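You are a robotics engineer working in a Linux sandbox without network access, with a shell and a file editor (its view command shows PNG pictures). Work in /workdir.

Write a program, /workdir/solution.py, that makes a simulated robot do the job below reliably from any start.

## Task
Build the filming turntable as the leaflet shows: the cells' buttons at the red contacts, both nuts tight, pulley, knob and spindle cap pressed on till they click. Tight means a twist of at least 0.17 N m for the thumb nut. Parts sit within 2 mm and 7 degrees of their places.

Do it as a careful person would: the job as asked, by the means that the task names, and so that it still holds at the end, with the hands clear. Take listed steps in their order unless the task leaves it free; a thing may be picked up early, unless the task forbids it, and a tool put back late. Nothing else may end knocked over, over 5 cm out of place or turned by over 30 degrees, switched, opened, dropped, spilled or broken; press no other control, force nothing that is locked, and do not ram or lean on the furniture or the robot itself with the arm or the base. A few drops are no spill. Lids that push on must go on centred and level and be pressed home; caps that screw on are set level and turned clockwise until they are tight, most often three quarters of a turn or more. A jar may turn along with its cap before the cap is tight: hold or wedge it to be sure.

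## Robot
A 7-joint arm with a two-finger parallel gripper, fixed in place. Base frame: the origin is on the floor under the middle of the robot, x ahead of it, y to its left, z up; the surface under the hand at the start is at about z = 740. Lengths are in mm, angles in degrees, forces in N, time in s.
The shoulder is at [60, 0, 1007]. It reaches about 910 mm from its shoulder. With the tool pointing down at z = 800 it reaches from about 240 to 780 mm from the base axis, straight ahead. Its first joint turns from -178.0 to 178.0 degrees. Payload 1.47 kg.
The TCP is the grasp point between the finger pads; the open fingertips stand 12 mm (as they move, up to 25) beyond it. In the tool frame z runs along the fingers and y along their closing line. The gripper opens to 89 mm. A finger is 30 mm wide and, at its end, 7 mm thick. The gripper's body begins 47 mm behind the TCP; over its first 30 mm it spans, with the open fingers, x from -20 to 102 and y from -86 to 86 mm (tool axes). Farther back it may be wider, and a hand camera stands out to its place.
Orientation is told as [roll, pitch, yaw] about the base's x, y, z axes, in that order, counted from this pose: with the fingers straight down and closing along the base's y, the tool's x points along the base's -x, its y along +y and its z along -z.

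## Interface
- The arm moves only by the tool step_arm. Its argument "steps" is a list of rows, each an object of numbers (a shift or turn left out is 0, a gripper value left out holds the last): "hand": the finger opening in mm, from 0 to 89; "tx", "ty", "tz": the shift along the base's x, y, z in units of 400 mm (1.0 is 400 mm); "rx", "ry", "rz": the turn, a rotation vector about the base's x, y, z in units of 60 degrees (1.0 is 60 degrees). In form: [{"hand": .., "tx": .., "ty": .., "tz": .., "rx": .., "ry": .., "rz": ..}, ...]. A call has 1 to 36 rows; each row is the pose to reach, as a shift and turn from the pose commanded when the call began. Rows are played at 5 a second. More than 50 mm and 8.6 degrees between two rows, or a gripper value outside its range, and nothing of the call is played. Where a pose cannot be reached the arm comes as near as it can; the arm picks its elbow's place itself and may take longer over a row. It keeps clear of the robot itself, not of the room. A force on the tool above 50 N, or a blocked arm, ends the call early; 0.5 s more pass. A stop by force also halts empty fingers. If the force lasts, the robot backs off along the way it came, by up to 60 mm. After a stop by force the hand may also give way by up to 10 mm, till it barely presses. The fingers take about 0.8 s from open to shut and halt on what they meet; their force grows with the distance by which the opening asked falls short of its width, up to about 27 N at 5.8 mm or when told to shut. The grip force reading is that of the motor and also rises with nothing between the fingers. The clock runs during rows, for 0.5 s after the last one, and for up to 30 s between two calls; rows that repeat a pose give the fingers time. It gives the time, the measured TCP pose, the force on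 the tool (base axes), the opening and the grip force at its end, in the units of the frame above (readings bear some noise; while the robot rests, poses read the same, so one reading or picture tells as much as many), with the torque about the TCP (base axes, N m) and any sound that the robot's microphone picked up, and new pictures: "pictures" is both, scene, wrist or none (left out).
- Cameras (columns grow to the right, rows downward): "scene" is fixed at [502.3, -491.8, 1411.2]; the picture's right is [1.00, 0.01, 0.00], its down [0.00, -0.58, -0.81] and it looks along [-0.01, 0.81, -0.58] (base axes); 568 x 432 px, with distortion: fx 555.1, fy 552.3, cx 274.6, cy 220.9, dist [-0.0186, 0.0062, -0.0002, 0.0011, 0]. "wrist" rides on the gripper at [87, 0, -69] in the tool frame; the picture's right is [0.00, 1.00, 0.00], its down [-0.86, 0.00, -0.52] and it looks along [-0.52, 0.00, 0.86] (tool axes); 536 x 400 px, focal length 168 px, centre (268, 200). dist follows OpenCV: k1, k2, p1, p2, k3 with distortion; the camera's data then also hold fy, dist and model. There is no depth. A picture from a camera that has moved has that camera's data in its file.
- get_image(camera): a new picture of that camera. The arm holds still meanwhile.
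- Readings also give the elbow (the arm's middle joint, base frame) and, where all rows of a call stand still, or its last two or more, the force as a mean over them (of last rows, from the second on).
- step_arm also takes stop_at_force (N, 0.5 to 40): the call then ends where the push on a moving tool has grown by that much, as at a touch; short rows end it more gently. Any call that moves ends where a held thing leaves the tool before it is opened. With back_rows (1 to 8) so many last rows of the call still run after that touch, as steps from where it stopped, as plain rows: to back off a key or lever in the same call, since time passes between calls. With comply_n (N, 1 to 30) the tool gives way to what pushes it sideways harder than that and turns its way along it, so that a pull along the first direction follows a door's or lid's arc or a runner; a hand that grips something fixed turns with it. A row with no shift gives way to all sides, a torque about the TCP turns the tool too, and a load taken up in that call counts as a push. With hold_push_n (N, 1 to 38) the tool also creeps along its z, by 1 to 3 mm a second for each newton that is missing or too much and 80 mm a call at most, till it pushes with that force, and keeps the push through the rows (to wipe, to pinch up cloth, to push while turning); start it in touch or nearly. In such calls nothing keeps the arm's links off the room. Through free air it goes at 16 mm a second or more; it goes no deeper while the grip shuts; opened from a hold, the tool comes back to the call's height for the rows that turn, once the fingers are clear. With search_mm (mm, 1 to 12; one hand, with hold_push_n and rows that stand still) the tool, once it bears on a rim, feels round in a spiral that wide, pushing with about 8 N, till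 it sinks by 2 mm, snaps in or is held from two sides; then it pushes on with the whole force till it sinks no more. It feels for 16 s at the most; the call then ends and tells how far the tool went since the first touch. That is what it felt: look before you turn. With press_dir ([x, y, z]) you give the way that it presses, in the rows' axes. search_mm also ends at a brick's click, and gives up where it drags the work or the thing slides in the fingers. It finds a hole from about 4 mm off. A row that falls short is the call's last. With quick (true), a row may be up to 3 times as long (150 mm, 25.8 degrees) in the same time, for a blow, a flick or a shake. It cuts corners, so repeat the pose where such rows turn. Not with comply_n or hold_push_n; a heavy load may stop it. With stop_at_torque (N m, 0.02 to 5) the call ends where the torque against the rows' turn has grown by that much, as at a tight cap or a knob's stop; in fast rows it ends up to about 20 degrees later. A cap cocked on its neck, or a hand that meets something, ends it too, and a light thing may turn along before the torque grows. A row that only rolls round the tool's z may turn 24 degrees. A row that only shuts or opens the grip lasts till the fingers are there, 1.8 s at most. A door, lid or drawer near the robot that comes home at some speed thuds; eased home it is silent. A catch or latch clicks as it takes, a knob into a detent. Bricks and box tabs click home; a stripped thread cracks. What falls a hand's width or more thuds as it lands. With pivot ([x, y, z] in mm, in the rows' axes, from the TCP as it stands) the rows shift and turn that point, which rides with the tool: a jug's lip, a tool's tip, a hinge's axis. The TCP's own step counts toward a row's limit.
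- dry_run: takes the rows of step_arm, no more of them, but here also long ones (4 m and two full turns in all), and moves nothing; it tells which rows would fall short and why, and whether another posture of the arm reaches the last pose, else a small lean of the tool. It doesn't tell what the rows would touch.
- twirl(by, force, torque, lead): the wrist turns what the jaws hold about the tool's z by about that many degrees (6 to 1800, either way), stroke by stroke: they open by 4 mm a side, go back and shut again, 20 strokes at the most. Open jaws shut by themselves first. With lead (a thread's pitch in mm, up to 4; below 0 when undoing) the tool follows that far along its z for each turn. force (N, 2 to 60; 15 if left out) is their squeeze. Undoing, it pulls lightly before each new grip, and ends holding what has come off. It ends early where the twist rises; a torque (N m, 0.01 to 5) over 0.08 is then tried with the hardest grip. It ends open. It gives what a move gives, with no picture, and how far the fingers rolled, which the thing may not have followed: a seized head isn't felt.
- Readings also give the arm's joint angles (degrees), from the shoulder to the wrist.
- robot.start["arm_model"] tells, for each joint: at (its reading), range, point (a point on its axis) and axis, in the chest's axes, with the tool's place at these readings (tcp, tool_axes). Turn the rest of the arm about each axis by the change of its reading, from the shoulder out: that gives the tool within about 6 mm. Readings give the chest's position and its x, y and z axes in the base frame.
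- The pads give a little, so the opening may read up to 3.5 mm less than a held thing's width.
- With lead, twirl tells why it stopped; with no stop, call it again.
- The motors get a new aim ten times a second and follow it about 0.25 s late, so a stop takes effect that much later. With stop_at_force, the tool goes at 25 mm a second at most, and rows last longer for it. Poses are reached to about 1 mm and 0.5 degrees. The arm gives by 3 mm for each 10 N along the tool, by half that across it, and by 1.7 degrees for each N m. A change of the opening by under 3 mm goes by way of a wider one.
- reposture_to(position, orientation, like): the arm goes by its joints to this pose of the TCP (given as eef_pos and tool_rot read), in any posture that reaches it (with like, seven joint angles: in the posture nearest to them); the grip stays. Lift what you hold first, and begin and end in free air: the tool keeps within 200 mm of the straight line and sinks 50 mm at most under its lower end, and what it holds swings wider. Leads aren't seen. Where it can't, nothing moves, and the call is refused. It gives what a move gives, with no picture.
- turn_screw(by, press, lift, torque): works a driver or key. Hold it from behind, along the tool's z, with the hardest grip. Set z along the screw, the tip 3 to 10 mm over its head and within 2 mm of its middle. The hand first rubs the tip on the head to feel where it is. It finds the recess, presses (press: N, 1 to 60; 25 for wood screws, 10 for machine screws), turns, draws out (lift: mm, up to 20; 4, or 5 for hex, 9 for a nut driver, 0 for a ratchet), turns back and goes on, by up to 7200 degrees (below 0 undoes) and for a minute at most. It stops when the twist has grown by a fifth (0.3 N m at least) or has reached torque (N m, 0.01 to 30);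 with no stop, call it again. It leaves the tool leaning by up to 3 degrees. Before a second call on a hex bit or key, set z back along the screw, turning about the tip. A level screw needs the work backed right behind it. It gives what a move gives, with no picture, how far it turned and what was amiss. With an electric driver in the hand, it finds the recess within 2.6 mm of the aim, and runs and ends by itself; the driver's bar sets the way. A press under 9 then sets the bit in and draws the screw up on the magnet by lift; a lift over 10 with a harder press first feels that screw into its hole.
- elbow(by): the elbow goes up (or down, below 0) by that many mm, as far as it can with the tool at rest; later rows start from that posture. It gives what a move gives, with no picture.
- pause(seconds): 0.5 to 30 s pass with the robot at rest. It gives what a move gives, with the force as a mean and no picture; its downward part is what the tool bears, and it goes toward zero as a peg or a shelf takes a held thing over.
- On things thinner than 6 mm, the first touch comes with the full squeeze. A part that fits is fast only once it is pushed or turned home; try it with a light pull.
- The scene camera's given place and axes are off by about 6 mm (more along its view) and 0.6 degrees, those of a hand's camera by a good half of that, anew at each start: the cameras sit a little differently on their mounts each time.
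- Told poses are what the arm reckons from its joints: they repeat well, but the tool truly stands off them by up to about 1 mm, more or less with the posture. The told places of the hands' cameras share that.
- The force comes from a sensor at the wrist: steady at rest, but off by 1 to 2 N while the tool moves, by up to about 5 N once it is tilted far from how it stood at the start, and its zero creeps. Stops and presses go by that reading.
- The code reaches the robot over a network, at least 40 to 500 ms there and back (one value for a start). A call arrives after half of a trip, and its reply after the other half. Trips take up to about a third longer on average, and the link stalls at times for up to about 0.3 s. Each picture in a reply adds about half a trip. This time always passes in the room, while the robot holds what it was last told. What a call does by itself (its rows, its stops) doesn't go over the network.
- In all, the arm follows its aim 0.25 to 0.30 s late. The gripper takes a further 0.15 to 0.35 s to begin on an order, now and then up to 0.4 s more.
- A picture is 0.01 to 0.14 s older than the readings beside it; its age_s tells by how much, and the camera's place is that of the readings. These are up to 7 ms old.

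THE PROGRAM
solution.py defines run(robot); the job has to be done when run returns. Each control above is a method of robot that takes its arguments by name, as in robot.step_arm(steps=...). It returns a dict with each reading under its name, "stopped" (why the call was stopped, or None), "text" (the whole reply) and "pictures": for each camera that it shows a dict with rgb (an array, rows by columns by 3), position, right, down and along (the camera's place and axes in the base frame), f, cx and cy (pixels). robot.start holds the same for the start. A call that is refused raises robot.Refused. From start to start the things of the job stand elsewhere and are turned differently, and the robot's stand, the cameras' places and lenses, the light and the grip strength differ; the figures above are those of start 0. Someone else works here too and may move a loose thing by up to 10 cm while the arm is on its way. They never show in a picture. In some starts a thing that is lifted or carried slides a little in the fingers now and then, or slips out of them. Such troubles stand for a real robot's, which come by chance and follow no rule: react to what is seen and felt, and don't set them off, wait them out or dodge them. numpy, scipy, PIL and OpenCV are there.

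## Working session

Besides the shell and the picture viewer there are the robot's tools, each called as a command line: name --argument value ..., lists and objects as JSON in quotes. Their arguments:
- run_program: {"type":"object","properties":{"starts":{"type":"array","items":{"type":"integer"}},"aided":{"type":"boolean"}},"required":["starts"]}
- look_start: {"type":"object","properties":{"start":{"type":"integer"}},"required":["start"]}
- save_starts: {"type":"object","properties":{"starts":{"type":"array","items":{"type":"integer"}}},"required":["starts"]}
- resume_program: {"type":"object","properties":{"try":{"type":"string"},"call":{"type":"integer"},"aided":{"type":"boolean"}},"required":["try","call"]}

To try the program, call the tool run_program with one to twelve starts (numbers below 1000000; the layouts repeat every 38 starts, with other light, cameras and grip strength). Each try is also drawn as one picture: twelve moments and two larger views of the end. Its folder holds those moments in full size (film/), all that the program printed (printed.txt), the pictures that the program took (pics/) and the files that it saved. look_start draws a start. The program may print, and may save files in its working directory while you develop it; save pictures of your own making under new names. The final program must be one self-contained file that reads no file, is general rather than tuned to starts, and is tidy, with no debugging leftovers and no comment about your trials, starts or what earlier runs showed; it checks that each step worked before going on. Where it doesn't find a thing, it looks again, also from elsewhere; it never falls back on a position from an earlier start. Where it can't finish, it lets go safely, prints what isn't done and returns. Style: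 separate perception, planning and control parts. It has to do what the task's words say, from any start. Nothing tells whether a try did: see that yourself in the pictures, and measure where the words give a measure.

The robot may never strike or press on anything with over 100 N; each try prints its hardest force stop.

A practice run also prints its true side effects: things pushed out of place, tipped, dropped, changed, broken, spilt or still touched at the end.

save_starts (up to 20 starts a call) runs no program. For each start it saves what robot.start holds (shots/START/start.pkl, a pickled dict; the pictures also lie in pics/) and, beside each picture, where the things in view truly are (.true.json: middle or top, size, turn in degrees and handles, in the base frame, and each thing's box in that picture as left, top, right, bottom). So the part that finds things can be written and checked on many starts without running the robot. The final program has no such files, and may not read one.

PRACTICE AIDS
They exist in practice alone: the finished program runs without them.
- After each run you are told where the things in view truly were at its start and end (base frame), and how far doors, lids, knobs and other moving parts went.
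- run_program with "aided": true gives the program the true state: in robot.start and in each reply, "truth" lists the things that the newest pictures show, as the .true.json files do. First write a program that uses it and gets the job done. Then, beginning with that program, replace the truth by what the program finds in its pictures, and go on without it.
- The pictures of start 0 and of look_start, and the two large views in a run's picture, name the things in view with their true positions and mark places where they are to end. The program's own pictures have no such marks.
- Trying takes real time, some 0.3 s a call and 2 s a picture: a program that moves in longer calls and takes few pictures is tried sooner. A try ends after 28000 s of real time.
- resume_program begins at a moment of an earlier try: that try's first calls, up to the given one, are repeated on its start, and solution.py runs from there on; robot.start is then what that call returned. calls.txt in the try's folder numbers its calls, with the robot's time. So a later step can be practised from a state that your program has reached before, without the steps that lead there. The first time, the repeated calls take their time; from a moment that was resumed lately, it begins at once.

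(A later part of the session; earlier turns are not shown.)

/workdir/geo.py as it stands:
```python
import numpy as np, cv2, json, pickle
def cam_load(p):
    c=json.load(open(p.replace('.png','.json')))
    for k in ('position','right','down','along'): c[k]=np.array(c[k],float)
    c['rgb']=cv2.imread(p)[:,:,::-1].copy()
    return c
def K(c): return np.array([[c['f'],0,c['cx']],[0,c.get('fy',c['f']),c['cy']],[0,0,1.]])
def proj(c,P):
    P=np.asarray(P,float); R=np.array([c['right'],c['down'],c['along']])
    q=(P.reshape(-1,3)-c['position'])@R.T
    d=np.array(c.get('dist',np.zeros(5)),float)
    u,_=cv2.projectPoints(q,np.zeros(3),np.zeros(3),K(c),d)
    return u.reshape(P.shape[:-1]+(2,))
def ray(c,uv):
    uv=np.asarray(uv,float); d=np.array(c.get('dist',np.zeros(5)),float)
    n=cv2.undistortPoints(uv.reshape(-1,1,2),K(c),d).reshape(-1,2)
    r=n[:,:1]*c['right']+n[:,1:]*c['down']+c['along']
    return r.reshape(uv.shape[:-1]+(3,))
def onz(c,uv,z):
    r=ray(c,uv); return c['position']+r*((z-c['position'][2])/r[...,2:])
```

run_program --starts '[0]' --aided true

```text
start 0: the program ran to its end; ended at 54 s after 24 calls; force stops 0; side effects: none; picture: runs/003_start0/film.png
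truly, at the start (base frame, mm): turntable base middle [541.0, 367.0, 773.0], turned -56.0 degrees; small motor middle [559.0, 100.0, 752.0], turned -29.0 degrees; idler wheel middle [401.0, 309.0, 747.0], turned -34.0 degrees; thrust bearing middle [233.0, 445.0, 744.0], turned -123.0 degrees; drive wheel middle [354.0, 466.0, 748.0], turned -34.0 degrees; steel ball middle [726.0, 363.0, 748.0], turned 30.0 degrees; steel ball middle [634.0, 52.0, 748.0], turned -95.0 degrees; steel ball middle [799.0, 129.0, 748.0], turned 152.0 degrees; steel ball middle [656.0, 90.0, 748.0], turned 13.0 degrees; cell cover middle [773.0, 249.0, 759.0], turned -45.0 degrees; control board middle [866.0, 241.0, 755.0], turned -25.0 degrees; turntable platter middle [371.0, 711.0, 747.0], turned -131.0 degrees; walnut riser middle [295.0, 540.0, 757.0], turned 164.0 degrees; drive pulley middle [487.0, 252.0, 746.0], turned -96.0 degrees; teal cell middle [667.0, 203.0, 757.0], turned -45.0 degrees; teal cell middle [726.0, 143.0, 757.0], turned -45.0 degrees
truly, at the end (base frame, mm): turntable base middle [541.0, 367.0, 773.0], turned -56.0 degrees; small motor middle [559.0, 100.0, 752.0], turned -29.0 degrees; idler wheel middle [401.0, 309.0, 747.0], turned -34.0 degrees; thrust bearing middle [233.0, 445.0, 744.0], turned -123.0 degrees; drive wheel middle [354.0, 466.0, 748.0], turned -34.0 degrees; steel ball middle [726.0, 363.0, 748.0], turned 30.0 degrees; steel ball middle [634.0, 52.0, 748.0], turned -95.0 degrees; steel ball middle [799.0, 129.0, 748.0], turned 152.0 degrees; steel ball middle [656.0, 90.0, 748.0], turned 13.0 degrees; cell cover middle [773.0, 249.0, 759.0], turned -45.0 degrees; control board middle [866.0, 241.0, 755.0], turned -25.0 degrees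; turntable platter middle [371.0, 711.0, 747.0], turned -131.0 degrees; walnut riser middle [295.0, 540.0, 757.0], turned 164.0 degrees; drive pulley middle [487.0, 252.0, 746.0], turned -96.0 degrees; teal cell middle [667.0, 203.0, 757.0], turned -45.0 degrees; teal cell middle [726.0, 143.0, 757.0], turned -45.0 degrees
0.6, 0.5, 0.0] w 88.8 0.0 stop None t 23.6 [40.5, 69.4, 43.0, 46.3, -97.2, 28.3, -114.1]
[[-5.73974392e-01 -7.00994614e-01  4.23272216e-01]
 [-5.63718617e-01  7.13165746e-01  4.16671753e-01]
 [-5.93948414e-01  5.52488235e-04 -8.04502589e-01]]
go [587.8 640.6 888.5] err [-80.9  69.9  -1.4] [-0.09 -0.18 -0.03] F [-1.3, -0.4, 2.6] w 89.2 0.2 stop None t 25.5 [42.1, 73.8, 53.0, 40.6, -73.5, 50.1, -140.9]
go [693.  533.7 888.5] err [-81.   71.4  -1.5] [-0.04 -0.12 -0.07] F [-0.4, -0.6, 0.6] w 88.8 0.0 stop None t 28.2 [21.3, 69.4, 56.8, 56.7, -73.2, 43.8, -146.9]
go [798.2 426.8 888.5] err [-81.6  71.2  -1.8] [ 0.08 -0.01  0.05] F [-0.8, -0.1, 0.9] w 88.8 0.1 stop None t 30.0 [9.4, 73.2, 61.9, 53.6, -68.8, 43.4, -164.0]
go [ 450.  330. 1000.] err [-80.6  70.5  -2.3] [ 0.07 -0.5  -0.3 ] F [-0.2, 0.0, 0.4] w 88.8 0.0 stop None t 33.1 [-19.1, 36.7, 90.7, 102.9, -37.8, 80.0, -145.4]
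go [523.8 464.  870. ] err [-80.5  71.1  -0.8] [ 0.   -0.36  0.1 ] F [-0.2, 0.3, -0.4] w 88.8 0.1 stop None t 35.9 [21.3, 58.3, 59.7, 68.9, -49.1, 77.7, -137.2]
go [523.8 464.  830. ] err [-80.8  72.    0.4] [ 0.   -0.36  0.1 ] F [-0.5, 0.2, 0.1] w 88.8 0.1 stop None t 38.0 [20.7, 61.8, 59.7, 70.8, -52.5, 74.5, -135.6]
go [482.4 436.  830. ] err [-80.8  71.2  -1.6] [ 0.   -0.36  0.1 ] F [-0.3, 0.2, -0.1] w 88.8 0.0 stop None t 40.2 [12.9, 55.6, 62.3, 87.5, -51.9, 69.0, -129.7]
go [574.2 389.4 870. ] err [-81.5  71.2  -1.4] [ 0.14 -0.03  0.1 ] F [-0.4, -0.1, -0.3] w 88.8 0.1 stop None t 41.9 [7.5, 55.0, 62.4, 78.8, -48.6, 74.7, -142.4]
go [574.2 389.4 830. ] err [-81.4  71.2  -2. ] [ 0.06 -0.08  0.  ] F [-0.8, 0.0, -0.2] w 88.8 0.1 stop None t 43.3 [7.5, 58.3, 61.1, 80.7, -52.0, 71.2, -140.7]
go [532.7 361.4 830. ] err [-81.9  70.8  -1.6] [ 0.17 -0.25  0.  ] F [-0.5, 0.0, -0.6] w 88.8 0.1 stop None t 44.8 [-0.7, 52.1, 64.4, 96.1, -51.3, 66.0, -136.0]
go [624.5 314.8 870. ] err [-81.5  71.5  -1.6] [ 0.14 -0.03  0.1 ] F [-0.1, -0.2, -0.3] w 88.8 0.1 stop None t 46.4 [-3.4, 53.2, 63.4, 83.3, -48.3, 73.2, -149.5]
go [624.5 314.8 830. ] err [-81.1  71.   -1.8] [ 0.06 -0.08  0.  ] F [-0.2, 0.0, -0.4] w 88.8 0.0 stop None t 48.5 [-3.4, 56.6, 62.0, 85.2, -51.8, 69.7, -147.8]
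go [583.  286.8 830. ] err [-82.2  70.2  -2.2] [ 0.11 -0.17  0.  ] F [-0.4, 0.2, -0.8] w 88.8 0.1 stop None t 50.1 [-12.3, 50.4, 65.5, 100.3, -51.0, 64.5, -144.0]
go [ 450.  330. 1000.] err [-80.1  70.6  -2.1] [-0.   -0.28 -0.1 ] F [0.1, -0.2, -0.4] w 88.8 0.0 stop None t 53.1 [-18.9, 35.1, 89.5, 102.7, -36.1, 79.3, -146.8]
```

```bash
cd /workdir; ls runs/003_start0 runs/003_start0/*/; cat runs/003_start0/printed.txt | head -40; cat runs/003_start0/calls.txt | cut -c1-200 | head
```

```text
runs/003_start0:
calls.txt
film
film.png
pics
printed.txt
solution.py

runs/003_start0/film/:
00_0s.png
01_5s.png
02_11s.png
03_17s.png
04_24s.png
05_30s.png
06_30s.png
07_36s.png
08_42s.png
09_48s.png
10_53s.png
11_54s.png

runs/003_start0/pics/:
000_scene.json
000_scene.png
000_wrist.json
000_wrist.png
002_scene.json
002_scene.png
002_wrist.json
002_wrist.png
003_wrist.json
003_wrist.png
004_wrist.json
004_wrist.png
006_wrist.json
006_wrist.png
007_wrist.json
007_wrist.png
008_wrist.json
008_wrist.png
010_wrist.json
010_wrist.png
011_wrist.json
011_wrist.png
012_wrist.json
012_wrist.png
014_wrist.json
014_wrist.png
015_wrist.json
015_wrist.png
016_wrist.json
016_wrist.png
019_wrist.json
019_wrist.png
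021_wrist.json
021_wrist.png
022_wrist.json
022_wrist.png
023_wrist.json
023_wrist.png
025_wrist.json
025_wrist.png
026_wrist.json
026_wrist.png
027_wrist.json
027_wrist.png
028_wrist.json
028_wrist.png
030_wrist.json
030_wrist.png
031_scene.json
031_scene.png
031_wrist.json
031_wrist.png
[-0.62591118 -0.61615079  0.47811351]
go [ 450.  330. 1000.] err [-0.1 -0.1  0.8] [-0.07 -0.21 -0.1 ] F [-0.3, 0.5, -0.3] w 88.8 0.1 stop None t 2.1 [-18.3, 14.0, 64.7, 103.1, -13.5, 71.2, -174.8]
go [638.1 479.6 987.4] err [ 0.4 -0.4  1. ] [-0.06  0.27  0.03] F [-0.2, 0.4, 0.3] w 88.8 0.0 stop None t 5.4 [36.2, 34.5, -7.0, 94.4, -55.8, -17.4, -128.6]
time: 5.4
eef_pos: [638.5, 479.2, 988.4]
tool_rot: [0.4, -61.2, 44.2]
ft_force: [-0.2, 0.4, 0.3]
torque: [-0.06, 0.02, -0.17]
gripper_width: 88.8
grip_force: 0.0
joint angles: [36.2, 34.5, -7.0, 94.4, -55.8, -17.4, -128.6]
elbow: [232.1, 118.0, 1219.1]
joints allow a turn about the tool's z of: [360.0, -160.0]
chest position: [0.3, -0.1, 1006.8]
chest axes: [[1.0, 0.0, 0.0], [0.0, 1.0, 0.0], [0.0, 0.0, 1.0]]
dict_keys(['stopped', 'text', 'time', 'eef_pos', 'tool_rot', 'ft_force', 'torque', 'gripper_width', 'grip_force', 'joint angles', 'elbow', "joints allow a turn about the tool's z of", 'chest position', 'chest axes', 'truth', 'pictures'])
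go [ 639.   690.8 1020.2] err [-0.3 -6.6 -1.7] [-0.23 -0.04  0.01] F [-0.6, 0.4, 0.6] w 88.8 0.0 stop None t 9.0 [45.2, 71.6, 17.6, 27.9, -38.0, 22.1, -156.1]
go [ 709.2  619.5 1020.2] err [-1.1 -5.2 -2.2] [-0.16  0.03  0.09] F [-0.4, 0.0, 0.0] w 88.8 0.0 stop None t 11.4 [32.9, 70.1, 30.8, 34.1, -43.1, 19.5, -164.5]
go [ 779.3  548.3 1020.2] err [-17.2   8.5  -1.7] [-0.06 -0.01 -0.12] F [-0.7, 0.7, 0.2] w 88.8 0.1 stop None t 13.3 [27.1, 78.8, 57.0, 22.9, -58.6, 27.0, -176.3]
go [ 849.5  477.  1020.2] err [-81.5  71.8  -2.1] [-0.02 -0.11 -0.11] F [0.1, 0.4, 0.7] w 88.8 0.0 stop None t 14.6 [25.6, 79.7, 63.0, 23.2, -64.3, 27.9, -176.5]
go [823.9 451.9 954.4] err [-80.7  70.2  -2.1] [-0.06 -0.01 -0.02] F [-0.3, 0.8, 0.2] w 88.8 0.1 stop None t 16.9 [9.1, 71.9, 53.2, 54.9, -82.4, 13.9, -147.2]
go [753.7 523.2 954.4] err [-81.2  71.   -1.6] [-0.09 -0.04 -0.01] F [0.2, 0.8, 0.1] w 88.8 0.1 stop None t 18.7 [18.3, 66.1, 44.8, 57.6, -92.3, 15.0, -125.6]
go [683.5 594.4 954.4] err [-80.2  70.6  -1.6] [-0.09 -0.04 -0.01] F [-0.5, 0.8, -0.1] w 88.8 0.0 stop None t 21.1 [27.8, 65.6, 43.9, 55.6, -98.2, 21.4, -115.3]
go [613.4 665.7 954.4] err [-80.5  70.9  -1.2] [-0.09 -0.04 -0.01] F [-0.6, 0.5, 0.0] w 88.8 0.0 stop None t 23.6 [40.5, 69.4, 43.0, 46.3, -97.2, 28.3, -114.1]
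[[-5.73974392e-01 -7.00994614e-01  4.23272216e-01]
 [-5.63718617e-01  7.13165746e-01  4.16671753e-01]
 [-5.93948414e-01  5.52488235e-04 -8.04502589e-01]]
go [587.8 640.6 888.5] err [-80.9  69.9  -1.4] [-0.09 -0.18 -0.03] F [-1.3, -0.4, 2.6] w 89.2 0.2 stop None t 25.5 [42.1, 73.8, 53.0, 40.6, -73.5, 50.1, -140.9]
go [693.  533.7 888.5] err [-81.   71.4  -1.5] [-0.04 -0.12 -0.07] F [-0.4, -0.6, 0.6] w 88.8 0.0 stop None t 28.2 [21.3, 69.4, 56.8, 56.7, -73.2, 43.8, -146.9]
go [798.2 426.8 888.5] err [-81.6  71.2  -1.8] [ 0.08 -0.01  0.05] F [-0.8, -0.1, 0.9] w 88.8 0.1 stop None t 30.0 [9.4, 73.2, 61.9, 53.6, -68.8, 43.4, -164.0]
go [ 450.  330. 1000.] err [-80.6  70.5  -2.3] [ 0.07 -0.5  -0.3 ] F [-0.2, 0.0, 0.4] w 88.8 0.0 stop None t 33.1 [-19.1, 36.7, 90.7, 102.9, -37.8, 80.0, -145.4]
go [523.8 464.  870. ] err [-80.5  71.1  -0.8] [ 0.   -0.36  0.1 ] F [-0.2, 0.3, -0.4] w 88.8 0.1 stop None t 35.9 [21.3, 58.3, 59.7, 68.9, -49.1, 77.7, -137.2]
go [523.8 464.  830. ] err [-80.8  72.    0.4] [ 0.   -0.36  0.1 ] F [-0.5, 0.2, 0.1] w 88.8 0.1 stop None t 38.0 [20.7, 61.8, 59.7, 70.8, -52.5, 74.5, -135.6]
go [482.4 436.  830. ] err [-80.8  71.2  -1.6] [ 0.   -0.36  0.1 ] F [-0.3, 0.2, -0.1] w 88.8 0.0 stop None t 40.2 [12.9, 55.6, 62.3, 87.5, -51.9, 69.0, -129.7]
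go [574.2 389.4 870. ] err [-81.5  71.2  -1.4] [ 0.14 -0.03  0.1 ] F [-0.4, -0.1, -0.3] w 88.8 0.1 stop None t 41.9 [7.5, 55.0, 62.4, 78.8, -48.6, 74.7, -142.4]
go [574.2 389.4 830. ] err [-81.4  71.2  -2. ] [ 0.06 -0.08  0.  ] F [-0.8, 0.0, -0.2] w 88.8 0.1 stop None t 43.3 [7.5, 58.3, 61.1, 80.7, -52.0, 71.2, -140.7]
go [532.7 361.4 830. ] err [-81.9  70.8  -1.6] [ 0.17 -0.25  0.  ] F [-0.5, 0.0, -0.6] w 88.8 0.1 stop None t 44.8 [-0.7, 52.1, 64.4, 96.1, -51.3, 66.0, -136.0]
go [624.5 314.8 870. ] err [-81.5  71.5  -1.6] [ 0.14 -0.03  0.1 ] F [-0.1, -0.2, -0.3] w 88.8 0.1 stop None t 46.4 [-3.4, 53.2, 63.4, 83.3, -48.3, 73.2, -149.5]
go [624.5 314.8 830. ] err [-81.1  71.   -1.8] [ 0.06 -0.08  0.  ] F [-0.2, 0.0, -0.4] w 88.8 0.0 stop None t 48.5 [-3.4, 56.6, 62.0, 85.2, -51.8, 69.7, -147.8]
go [583.  286.8 830. ] err [-82.2  70.2  -2.2] [ 0.11 -0.17  0.  ] F [-0.4, 0.2, -0.8] w 88.8 0.1 stop None t 50.1 [-12.3, 50.4, 65.5, 100.3, -51.0, 64.5, -144.0]
1 2.1 s step_arm
2 5.4 s step_arm
3 9.0 s step_arm
4 11.4 s step_arm
5 13.3 s step_arm
6 14.6 s step_arm
7 16.9 s step_arm
8 18.7 s step_arm
9 21.1 s step_arm
10 23.6 s step_arm
```

View /workdir/runs/003_start0/film.png

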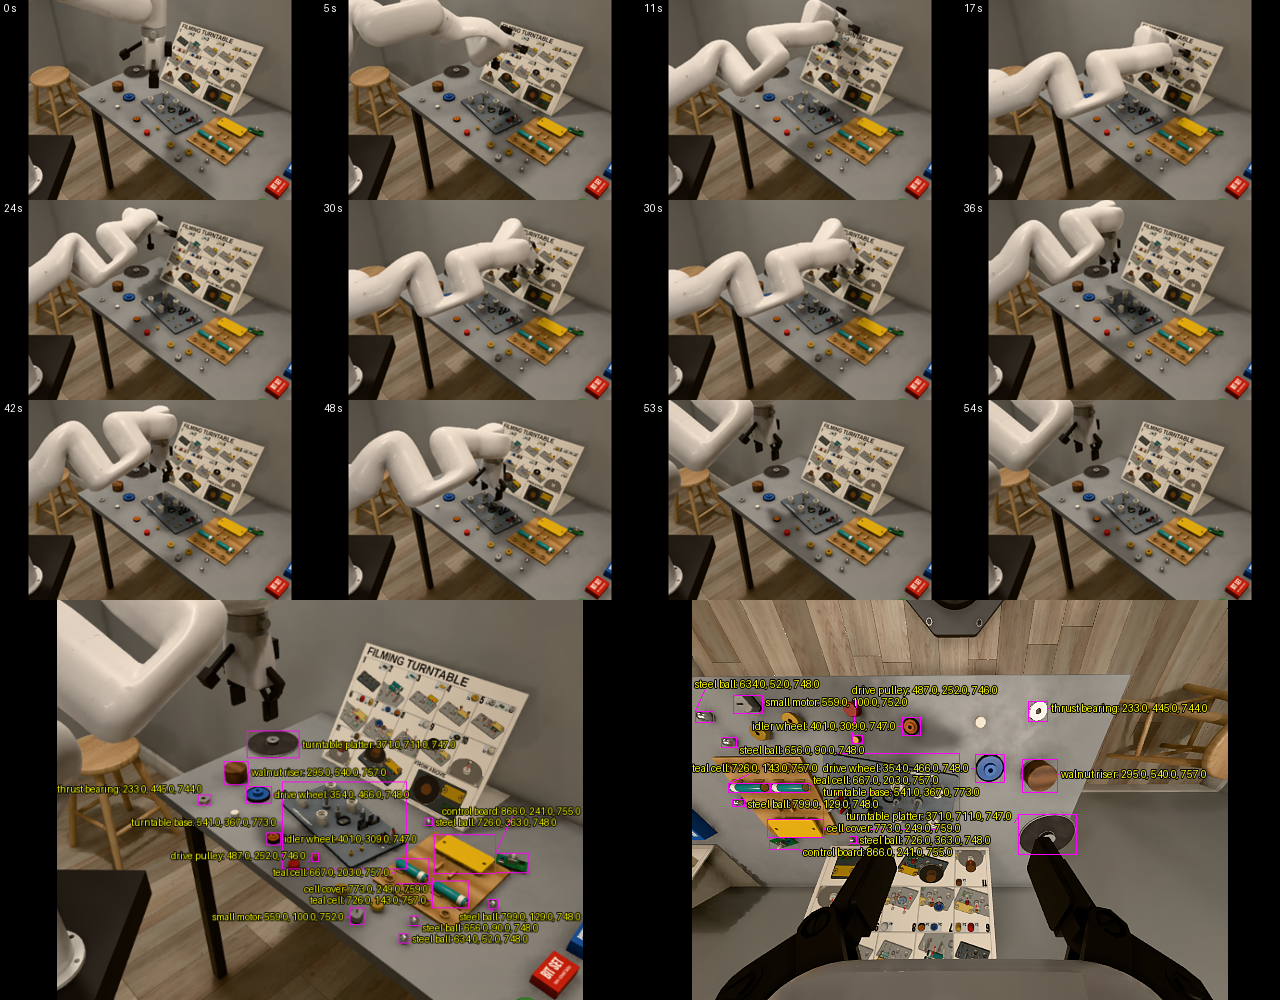

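```bash
cd /workdir; cat > tmp/leaf.py <<'E'
import sys; sys.path.insert(0,'.')
from geo import *
import glob
A=np.array([516.4,654.7,740]); B=np.array([813.1,353.3,740]); up=np.array([103,101,265.]); up/=np.linalg.norm(up)
ex=(B-A)/np.linalg.norm(B-A)
def rect(p,u0,u1,v0,v1,s):
    c=cam_load(p)
    u,v=np.meshgrid(np.arange(u0,u1,1/s),np.arange(v1,v0,-1/s))
    P=A+u[...,None]*ex+v[...,None]*up
    m=proj(c,P).astype(np.float32)
    return cv2.remap(c['rgb'][:,:,::-1],m[...,0],m[...,1],cv2.INTER_LANCZOS4)
if __name__=='__main__':
    fs=sorted(glob.glob('runs/003_start0/pics/*wrist.png'))[1:13]
    ims=[]
    for f in fs:
        im=rect(f,-10,430,-10,310,1.2); cv2.putText(im,f[-13:-10],(5,20),0,0.7,(0,0,255),2); ims.append(im)
    cv2.imwrite('tmp/a.png',np.vstack([np.hstack(ims[i:i+3]) for i in range(0,12,3)]))
E
python3 tmp/leaf.py
```

```text
(no output)
```

View /workdir/tmp/a.png

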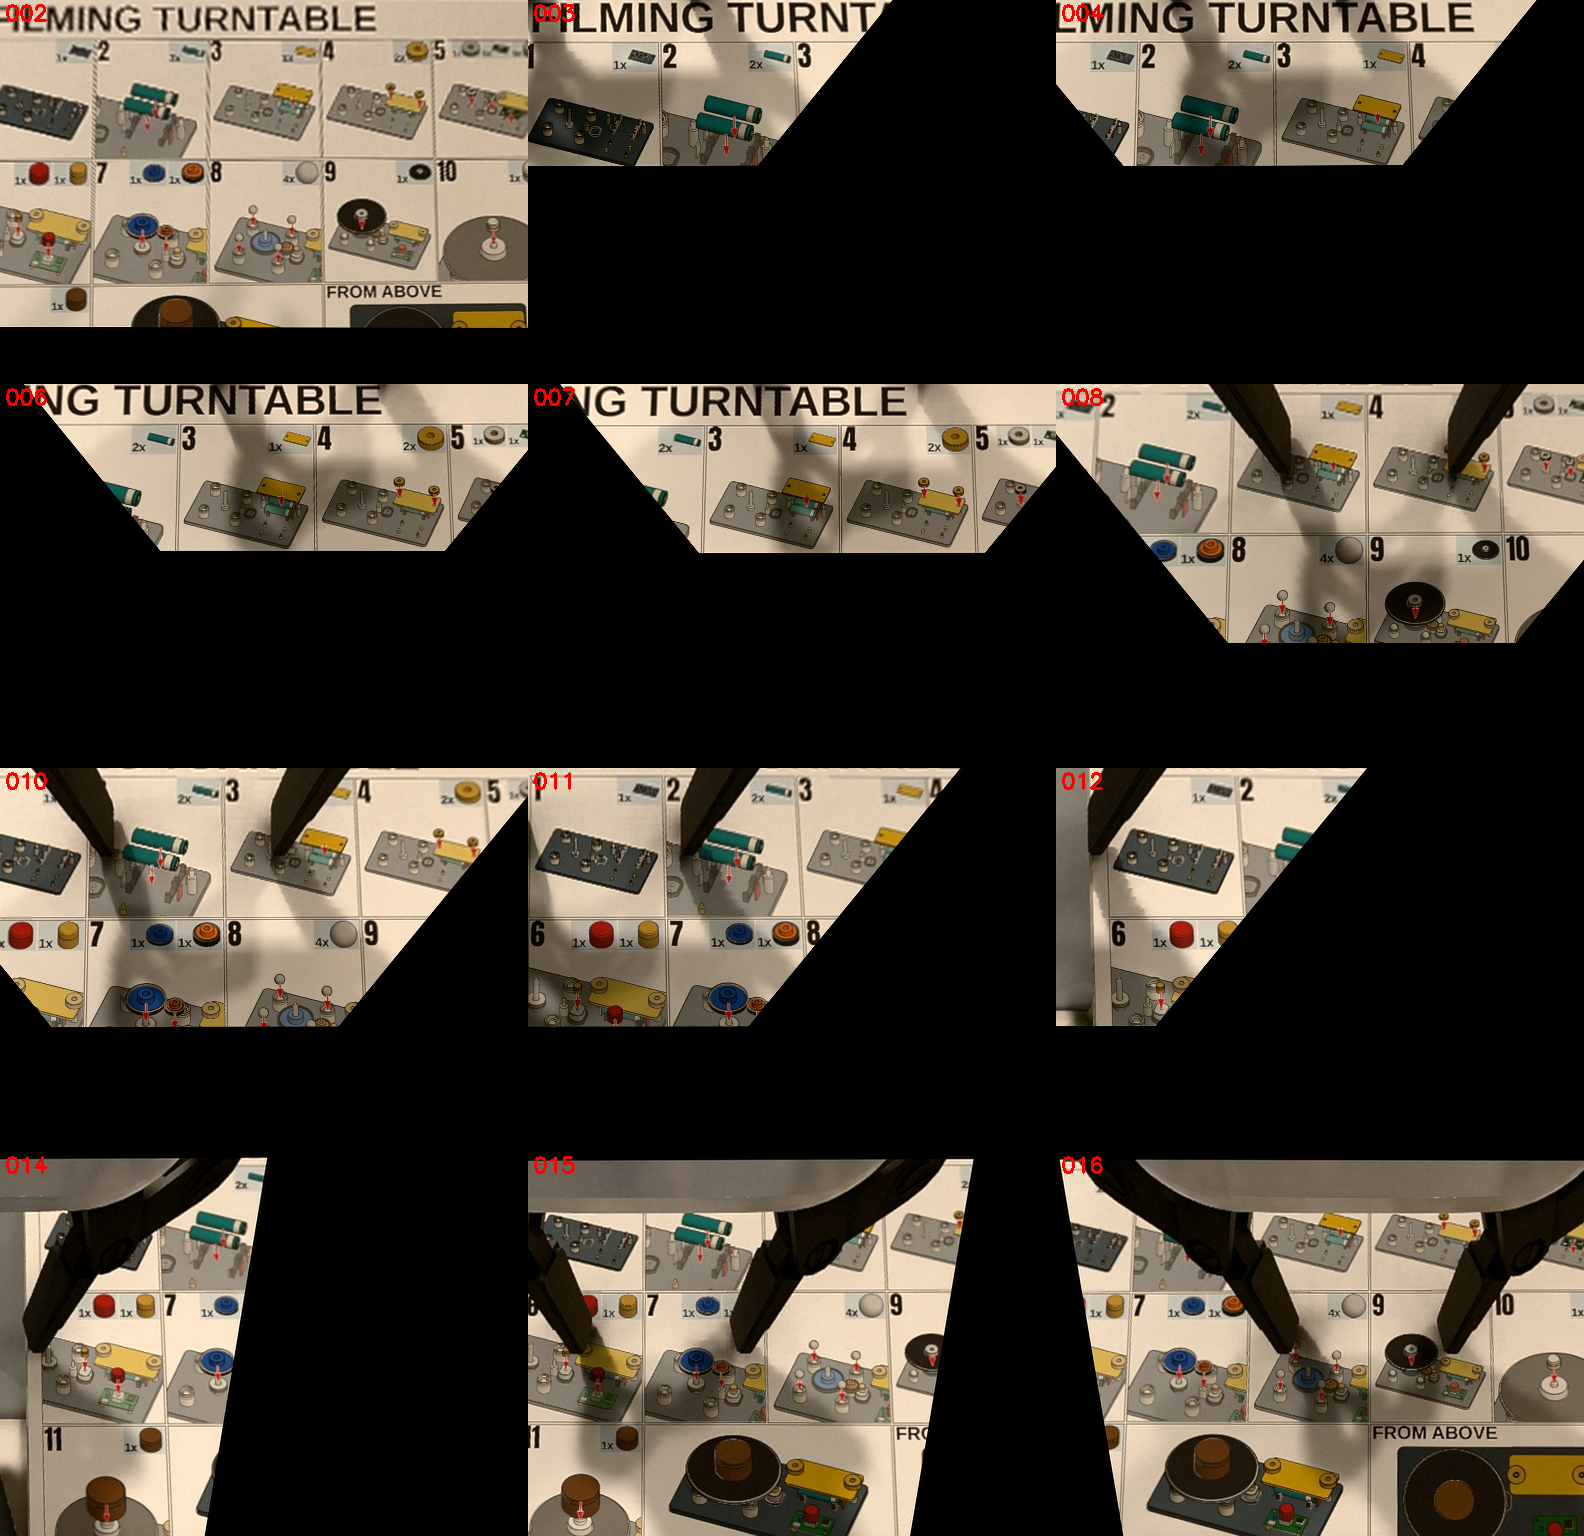

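```bash
cd /workdir; python3 -c "
from geo import *
ims=[cv2.resize(cv2.imread(f'runs/003_start0/pics/{n}_wrist.png')[::-1,::-1],None,fx=1.7,fy=1.7,interpolation=cv2.INTER_CUBIC) for n in ('022','026','028','030')]
cv2.imwrite('tmp/a.png',np.vstack([np.hstack(ims[:2]),np.hstack(ims[2:])]))
"
```

```text
(no output)
```

View /workdir/tmp/a.png

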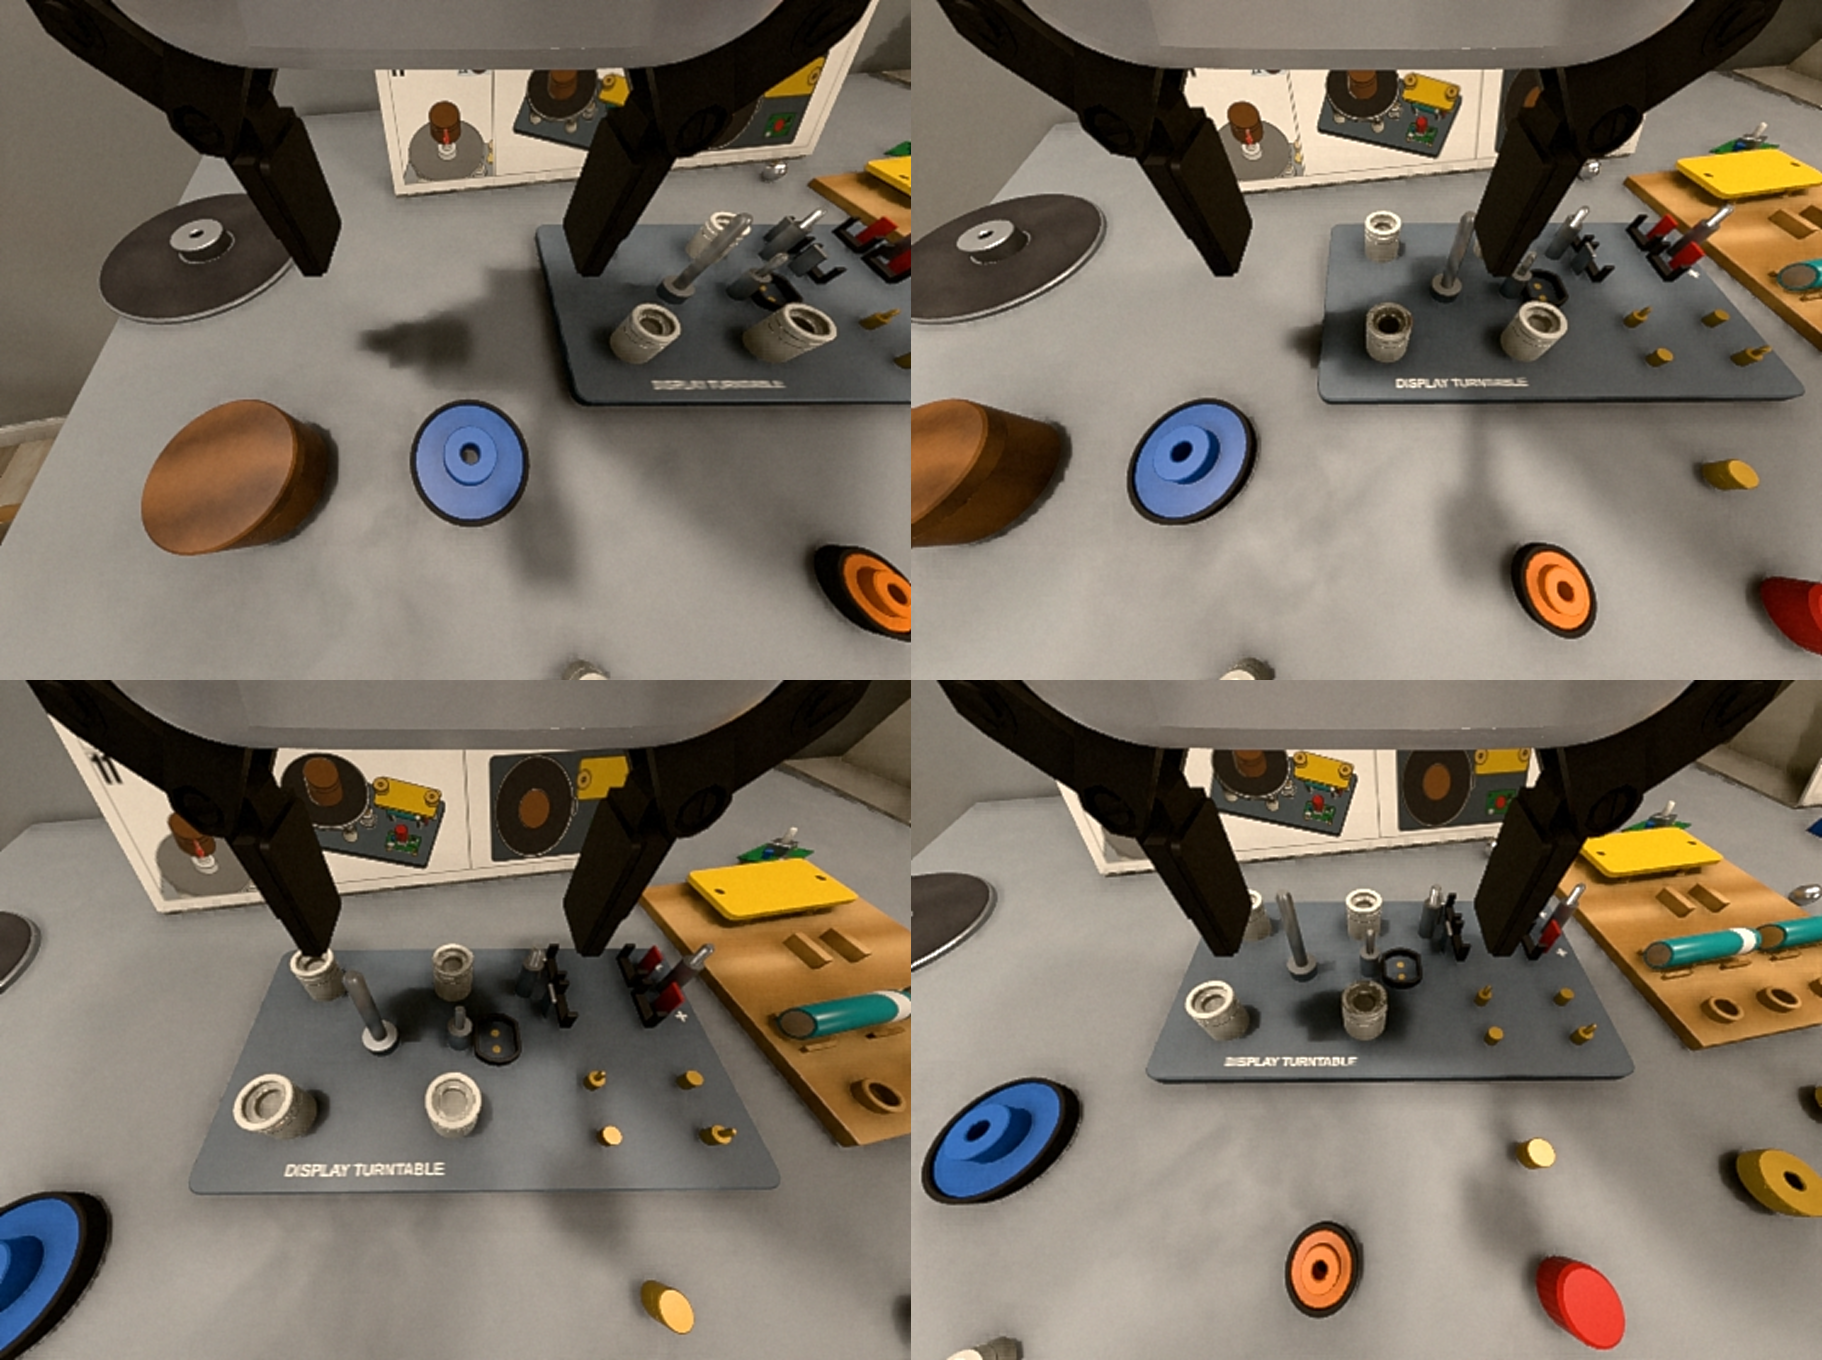

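look_start --start 24

```text
time: 0.0
eef_pos: [461.8, 26.7, 1012.2]
tool_rot: [0.0, 0.0, 0.0]
ft_force: [0.0, 0.0, 0.0]
torque: [0.0, 0.0, 0.0]
gripper_width: 88.7
grip_force: 0.0
joint angles: [52.7, -20.2, -42.9, 124.0, -14.4, 71.7, -163.7]
elbow: [49.0, -74.1, 1295.0]
chest position: [-0.1, 0.1, 1007.0]
chest axes: [[1.0, -0.0002, 0.0], [0.0002, 1.0, 0.0], [0.0, 0.0, 1.0]]
pictures: runs/004_start24/pics/000_scene.png, runs/004_start24/pics/000_wrist.png
```

View /workdir/runs/004_start24/pics/000_scene.png

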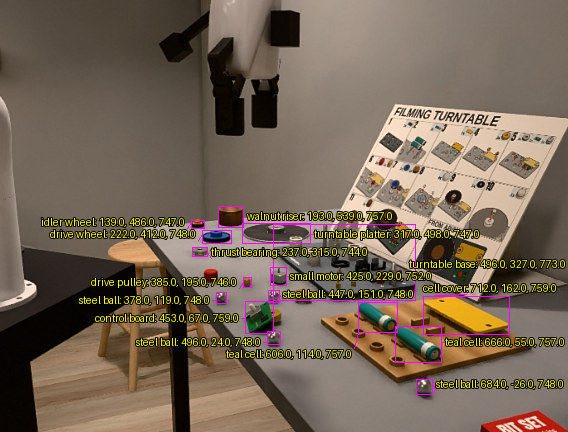

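```bash
cd /workdir; cat >> geo.py <<'E'
def truth(i):
    th={}
    for c in ('scene','wrist'):
        for t in json.load(open(f'shots/{i}/pics/000_{c}.true.json'))['things']:
            th[(t['name'],tuple(t.get('centre',t.get('top'))))]=t
    return list(th.values())
E
python3 -c "
from geo import *
import collections
D=collections.defaultdict(list)
for i in range(38):
    T=truth(i)
    for t in T: D[t['name']].append(round(np.hypot(t['centre'][0]-60,t['centre'][1])))
    cv=[t for t in T if t['name']=='cell cover'][0]; b=[t for t in T if t['name']=='turntable base'][0]
    a=np.radians(cv['yaw']); R=np.array([[np.cos(a),np.sin(a)],[-np.sin(a),np.cos(a)]])
    print(i,'cover',cv['centre'],cv['yaw'],'base',np.round(R@(np.array(b['centre'])-cv['centre'])[:2]),b['yaw']-cv['yaw'],[(np.round(R@(np.array(t['centre'])-cv['centre'])[:2]).tolist(),t['yaw']-cv['yaw']) for t in T if t['name']=='teal cell'])
for k,v in D.items(): v=sorted(v); print(k,v[:3],v[-14:])
for t in truth(24): print(t['name'],t['centre'],t['yaw'],t['tilt'])
"
```

```text
0 cover [773.0, 249.0, 759.0] -45.0 base [-247.  -81.] -11.0 [([-42.0, -107.0], 0.0), ([42.0, -108.0], 0.0)]
1 cover [617.0, 50.0, 759.0] -89.0 base [-244.  -40.] -5.0 [([-42.0, -108.0], 0.0), ([42.0, -108.0], 0.0)]
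2 cover [667.0, 356.0, 759.0] -45.0 base [-235.  -77.] -1.0 [([-42.0, -108.0], 0.0), ([42.0, -109.0], 0.0)]
3 cover [631.0, 391.0, 759.0] -45.0 base [-237.  -42.] 0.0 [([-42.0, -108.0], 0.0), ([42.0, -107.0], 0.0)]
4 cover [738.0, 214.0, 759.0] -45.0 base [-245.  -45.] 4.0 [([-42.0, -109.0], 0.0), ([42.0, -108.0], 0.0)]
5 cover [702.0, 411.0, 759.0] -44.0 base [-268.  -53.] -8.0 [([-43.0, -108.0], 0.0), ([41.0, -109.0], 0.0)]
6 cover [596.0, 285.0, 759.0] -45.0 base [-270.  -38.] -1.0 [([-42.0, -108.0], 0.0), ([42.0, -108.0], 0.0)]
7 cover [626.0, 344.0, 759.0] -50.0 base [-247. -102.] 11.0 [([-42.0, -108.0], 0.0), ([41.0, -109.0], 0.0)]
8 cover [677.0, 388.0, 759.0] -41.0 base [-255.   10.] -3.0 [([-41.0, -108.0], 0.0), ([43.0, -107.0], 0.0)]
9 cover [781.0, 300.0, 759.0] -44.0 base [-304.  -36.] -4.0 [([-42.0, -109.0], 0.0), ([42.0, -108.0], 0.0)]
10 cover [623.0, -470.0, 759.0] -90.0 base [-251.  -33.] -4.0 [([-42.0, -108.0], 0.0), ([42.0, -108.0], 0.0)]
11 cover [668.0, 338.0, 759.0] -42.0 base [-281.  -34.] 1.0 [([-43.0, -107.0], 0.0), ([41.0, -108.0], 0.0)]
12 cover [796.0, 324.0, 759.0] -43.0 base [-284.  -59.] -3.0 [([-42.0, -107.0], 0.0), ([42.0, -108.0], 0.0)]
13 cover [738.0, 214.0, 759.0] -45.0 base [-277.  -45.] -4.0 [([-42.0, -109.0], 0.0), ([42.0, -108.0], 0.0)]
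14 cover [702.0, 249.0, 759.0] -45.0 base [-245.  -56.] -7.0 [([-42.0, -107.0], 0.0), ([42.0, -108.0], 0.0)]
15 cover [539.0, 343.0, 759.0] -33.0 base [-247.   11.] -12.0 [([-42.0, -108.0], 0.0), ([41.0, -108.0], 0.0)]
16 cover [632.0, 320.0, 759.0] -45.0 base [-260.  -43.] 1.0 [([-42.0, -109.0], 0.0), ([42.0, -108.0], 0.0)]
17 cover [657.0, 224.0, 759.0] -43.0 base [-266.  -27.] -4.0 [([-43.0, -107.0], 0.0), ([41.0, -108.0], 0.0)]
18 cover [632.0, 320.0, 759.0] -45.0 base [-242.  -35.] -1.0 [([-42.0, -109.0], 0.0), ([42.0, -108.0], 0.0)]
19 cover [654.0, 349.0, 759.0] -42.0 base [-262.   -7.] 2.0 [([-42.0, -109.0], 0.0), ([42.0, -109.0], 0.0)]
20 cover [736.0, 364.0, 759.0] -47.0 base [-253.  -94.] -14.0 [([-42.0, -108.0], 0.0), ([41.0, -108.0], 0.0)]
21 cover [702.0, 394.0, 759.0] -47.0 base [-270.  -94.] 183.0 [([-42.0, -108.0], 0.0), ([42.0, -109.0], 0.0)]
22 cover [654.0, 305.0, 759.0] -41.0 base [-300.  -25.] -6.0 [([-43.0, -108.0], 0.0), ([41.0, -109.0], 0.0)]
23 cover [613.0, 248.0, 759.0] -51.0 base [-289.  -74.] 6.0 [([-41.0, -108.0], 0.0), ([43.0, -108.0], 0.0)]
24 cover [712.0, 162.0, 759.0] -44.0 base [-270.  -31.] -4.0 [([-43.0, -108.0], 0.0), ([41.0, -109.0], 0.0)]
25 cover [773.0, 320.0, 759.0] -45.0 base [-288.  -24.] -3.0 [([-42.0, -108.0], 0.0), ([42.0, -108.0], 0.0)]
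26 cover [808.0, 285.0, 759.0] -45.0 base [-270.  -68.] -5.0 [([-42.0, -108.0], 0.0), ([42.0, -108.0], 0.0)]
27 cover [676.0, 283.0, 759.0] -43.0 base [-252.  -74.] -3.0 [([-41.0, -108.0], 0.0), ([42.0, -108.0], 0.0)]
28 cover [677.0, 289.0, 759.0] -42.0 base [-250.  -24.] -5.0 [([-42.0, -108.0], 0.0), ([42.0, -108.0], 0.0)]
29 cover [711.0, 293.0, 759.0] -45.0 base [-250.  -32.] 168.0 [([-42.0, -108.0], 0.0), ([42.0, -108.0], 0.0)]
30 cover [833.0, 273.0, 759.0] -46.0 base [-273.  -54.] 4.0 [([-42.0, -108.0], 0.0), ([41.0, -108.0], 0.0)]
31 cover [730.0, 237.0, 759.0] -41.0 base [-248.  -27.] -4.0 [([-42.0, -108.0], 0.0), ([42.0, -108.0], 0.0)]
32 cover [729.0, 362.0, 759.0] -34.0 base [-260.   21.] -10.0 [([-42.0, -109.0], 0.0), ([42.0, -108.0], 0.0)]
33 cover [718.0, 230.0, 759.0] -44.0 base [-292.  -29.] -9.0 [([-42.0, -109.0], 0.0), ([42.0, -108.0], 0.0)]
34 cover [657.0, 355.0, 759.0] -45.0 base [-242.  -35.] 5.0 [([-41.0, -109.0], 0.0), ([43.0, -108.0], 0.0)]
35 cover [738.0, 356.0, 759.0] -45.0 base [-244.  -52.] -4.0 [([-42.0, -109.0], 0.0), ([42.0, -109.0], 0.0)]
36 cover [775.0, 311.0, 759.0] -47.0 base [-279.  -31.] -1.0 [([-42.0, -108.0], 0.0), ([42.0, -109.0], 0.0)]
37 cover [724.0, 307.0, 759.0] -43.0 base [-251.  -20.] -2.0 [([-42.0, -107.0], 0.0), ([42.0, -108.0], 0.0)]
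turntable base [529, 544, 545] [651, 652, 655, 658, 665, 680, 680, 681, 695, 695, 701, 704, 706, 709]
small motor [379, 396, 397] [505, 509, 511, 512, 514, 521, 535, 554, 564, 566, 571, 589, 634, 769]
idler wheel [379, 389, 393] [579, 587, 601, 613, 617, 619, 633, 644, 653, 661, 674, 697, 758, 803]
thrust bearing [361, 364, 374] [533, 535, 537, 539, 555, 570, 584, 590, 600, 610, 619, 634, 663, 709]
drive wheel [380, 389, 402] [543, 551, 554, 575, 588, 603, 610, 610, 612, 612, 619, 679, 729, 789]
steel ball [312, 340, 359] [739, 740, 741, 745, 750, 751, 752, 755, 759, 762, 780, 789, 796, 802]
cell cover [559, 589, 606] [732, 733, 753, 755, 761, 762, 766, 768, 780, 781, 782, 800, 804, 820]
control board [332, 399, 425] [669, 680, 706, 710, 712, 720, 751, 758, 759, 768, 809, 831, 835, 841]
turntable platter [513, 560, 603] [735, 740, 747, 747, 749, 750, 751, 755, 759, 770, 776, 778, 804, 819]
walnut riser [439, 449, 476] [637, 637, 643, 643, 648, 660, 661, 669, 670, 680, 683, 714, 714, 799]
drive pulley [379, 389, 395] [510, 517, 520, 530, 530, 534, 545, 547, 548, 567, 568, 587, 593, 601]
teal cell [450, 457, 473] [677, 678, 681, 685, 685, 689, 690, 695, 700, 703, 704, 723, 726, 743]
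turntable base [496.0, 327.0, 773.0] -48.0 0
small motor [425.0, 229.0, 752.0] -107.0 0
idler wheel [139.0, 486.0, 747.0] 162.0 0
thrust bearing [237.0, 315.0, 744.0] 63.0 0
drive wheel [222.0, 412.0, 748.0] -97.0 0
steel ball [447.0, 151.0, 748.0] -142.0 0
steel ball [496.0, 24.0, 748.0] -127.0 0
steel ball [378.0, 119.0, 748.0] 48.0 0
steel ball [684.0, -26.0, 748.0] -142.0 0
cell cover [712.0, 162.0, 759.0] -44.0 0
control board [453.0, 67.0, 759.0] -61.0 32
turntable platter [317.0, 498.0, 747.0] -44.0 0
walnut riser [193.0, 539.0, 757.0] -37.0 0
drive pulley [385.0, 195.0, 746.0] 150.0 0
teal cell [606.0, 114.0, 757.0] -44.0 11
teal cell [666.0, 55.0, 757.0] -44.0 11
```

```bash
cd /workdir; python3 -c "
from geo import *
c=cam_load('shots/24/pics/000_scene.png')
print(onz(c,[[311,279],[212,276],[268,328]],742))
c=cam_load('shots/24/pics/000_wrist.png')
cv2.imwrite('tmp/a.png',cv2.resize(c['rgb'][:,:,::-1],None,fx=2,fy=2))
"
cat > ctl0.py <<'E'
import numpy as np, pickle
from scipy.spatial.transform import Rotation as Rot
R0=np.diag([-1.,1.,-1.])
def rotm(rpy): return Rot.from_euler('xyz',rpy,degrees=True).as_matrix()@R0
def Rz(a): return Rot.from_euler('z',a,degrees=True).as_matrix()
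def Ry(a): return Rot.from_euler('y',a,degrees=True).as_matrix()
def Rx(a): return Rot.from_euler('x',a,degrees=True).as_matrix()
def RV(v): return Rot.from_rotvec(v,degrees=True).as_matrix()
def az(p): return np.degrees(np.arctan2(p[1],p[0]-60))
def ori(yaw,pitch=0,roll=0): return Rz(yaw)@Ry(-pitch)@Rx(roll)@R0
class Arm:
    def __init__(s,robot):
        s.r=robot; s.last=robot.start; s.p=np.array(s.last['eef_pos']); s.R=rotm(s.last['tool_rot']); s.yaw=s.last['tool_rot'][2]
    def wrap(s,p,yaw):
        c=az(p)-180
        return c+(yaw-c+180)%360-180
    def to(s,p,yaw,pitch=0,roll=0,**kw):
        yaw=s.wrap(p,yaw); s.yaw=s.wrap(s.p,s.yaw)
        while abs(yaw-s.yaw)>130:
            s.yaw+=np.sign(yaw-s.yaw)*100; s.go(s.p,ori(s.yaw))
        s.yaw=yaw
        return s.go(p,ori(yaw,pitch,roll),**kw)
    def go(s,p=None,R=None,hand=None,step=40,ang=8,hold=0,log=True,**kw):
        p=s.p if p is None else np.array(p,float); R=s.R if R is None else R
        d=p-s.p; w=Rot.from_matrix(R@s.R.T).as_rotvec(degrees=True)
        n=int(max(1,np.ceil(np.linalg.norm(d)/step),np.ceil(np.linalg.norm(w)/ang)))
        rows=[]
        for i in list(range(1,n+1))+[n]*hold:
            t=d*i/n/400; q=w*i/n/60
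            row=dict(tx=t[0],ty=t[1],tz=t[2],rx=q[0],ry=q[1],rz=q[2])
            row={k:float(v) for k,v in row.items()}
            if hand is not None: row['hand']=hand
            rows.append(row)
        o=s.r.step_arm(steps=rows,**kw); s.last=o
        s.p=p; s.R=R
        e=np.array(o['eef_pos'])-p
        if log:
            print('go',np.round(p,1),'err',np.round(e,1),np.round(Rot.from_matrix(rotm(o['tool_rot'])@R.T).as_rotvec(degrees=True),2),'F',o['ft_force'],'w',o['gripper_width'],o['grip_force'],'stop',o['stopped'],'t',o['time'],np.round(o['joint angles']))
        if o['stopped'] or np.linalg.norm(e)>4:
            print(o['text']); s.p=np.array(o['eef_pos']); s.R=rotm(o['tool_rot'])
        return o
E
cat ctl0.py > solution.py; cat >> solution.py <<'E'
def run(robot):
    a=Arm(robot)
    o=robot.reposture_to(position=[400,200,980],orientation=[0,0,0],like=[30,0,0,110,0,70,-150]); print(o['text'])
    a.p=np.array([400,200,980.]); a.R=ori(0)
    b=np.array([496,327,740.]); Rb=Rz(-48)
    W=dict(pictures='wrist',hold=2)
    a.to([420,270,950],15,**W)
    for u,v in ((-80,30),(0,30),(70,40),(110,40)):
        a.to(b+Rb@[u,v,90],12,**W)
    for u,v in ((110,0),(40,0),(-30,20),(-110,0)):
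        a.to(b+Rb@[u,v,90],-48,**W)
    for u,v in ((-70,-70),(0,-70),(70,-70)):
        a.to(b+Rb@[u,v,90],-138,**W)
    for u,v in ((70,0),(0,-20),(-70,0),(-130,0)):
        a.to(b+Rb@[u,v,90],-228,**W)
    a.to(b+Rb@[0,-100,120],-138)
    # low side views of the base
    for u in (-60,10,80):
        a.to(b+Rb@[u,-105,60],-138,pitch=-15,**W)
    a.to(b+Rb@[0,-100,150],-138)
    parts=[[425,229],[453,67],[636,85],[712,162],[385,195],[237,315],[222,412],[139,486],[193,539],[317,498]]
    for x,y in parts:
        p=np.array([x,y,0.]); yaw=az(p)-20
        a.to(p+[0,0,850],yaw)
        z=805 if x in (453,193,636) else 792
        a.to(p+Rz(yaw)@[55,0,z+(40 if x in (425,385) else 0)],yaw,**W)
        a.to(p+Rz(yaw)@[0,0,z],yaw,**W)
        a.to(p+[0,0,850],yaw)
    a.to([400,200,900],0)
    for h in (89,70,50,30,15,0):
        a.go(hand=h,pictures='both',hold=3)
    a.go(hand=89)
E
```

```text
[[470.23673241 263.68237838 742.        ]
 [312.6627422  218.98588554 742.        ]
 [473.51071074  63.63993211 742.        ]]
```

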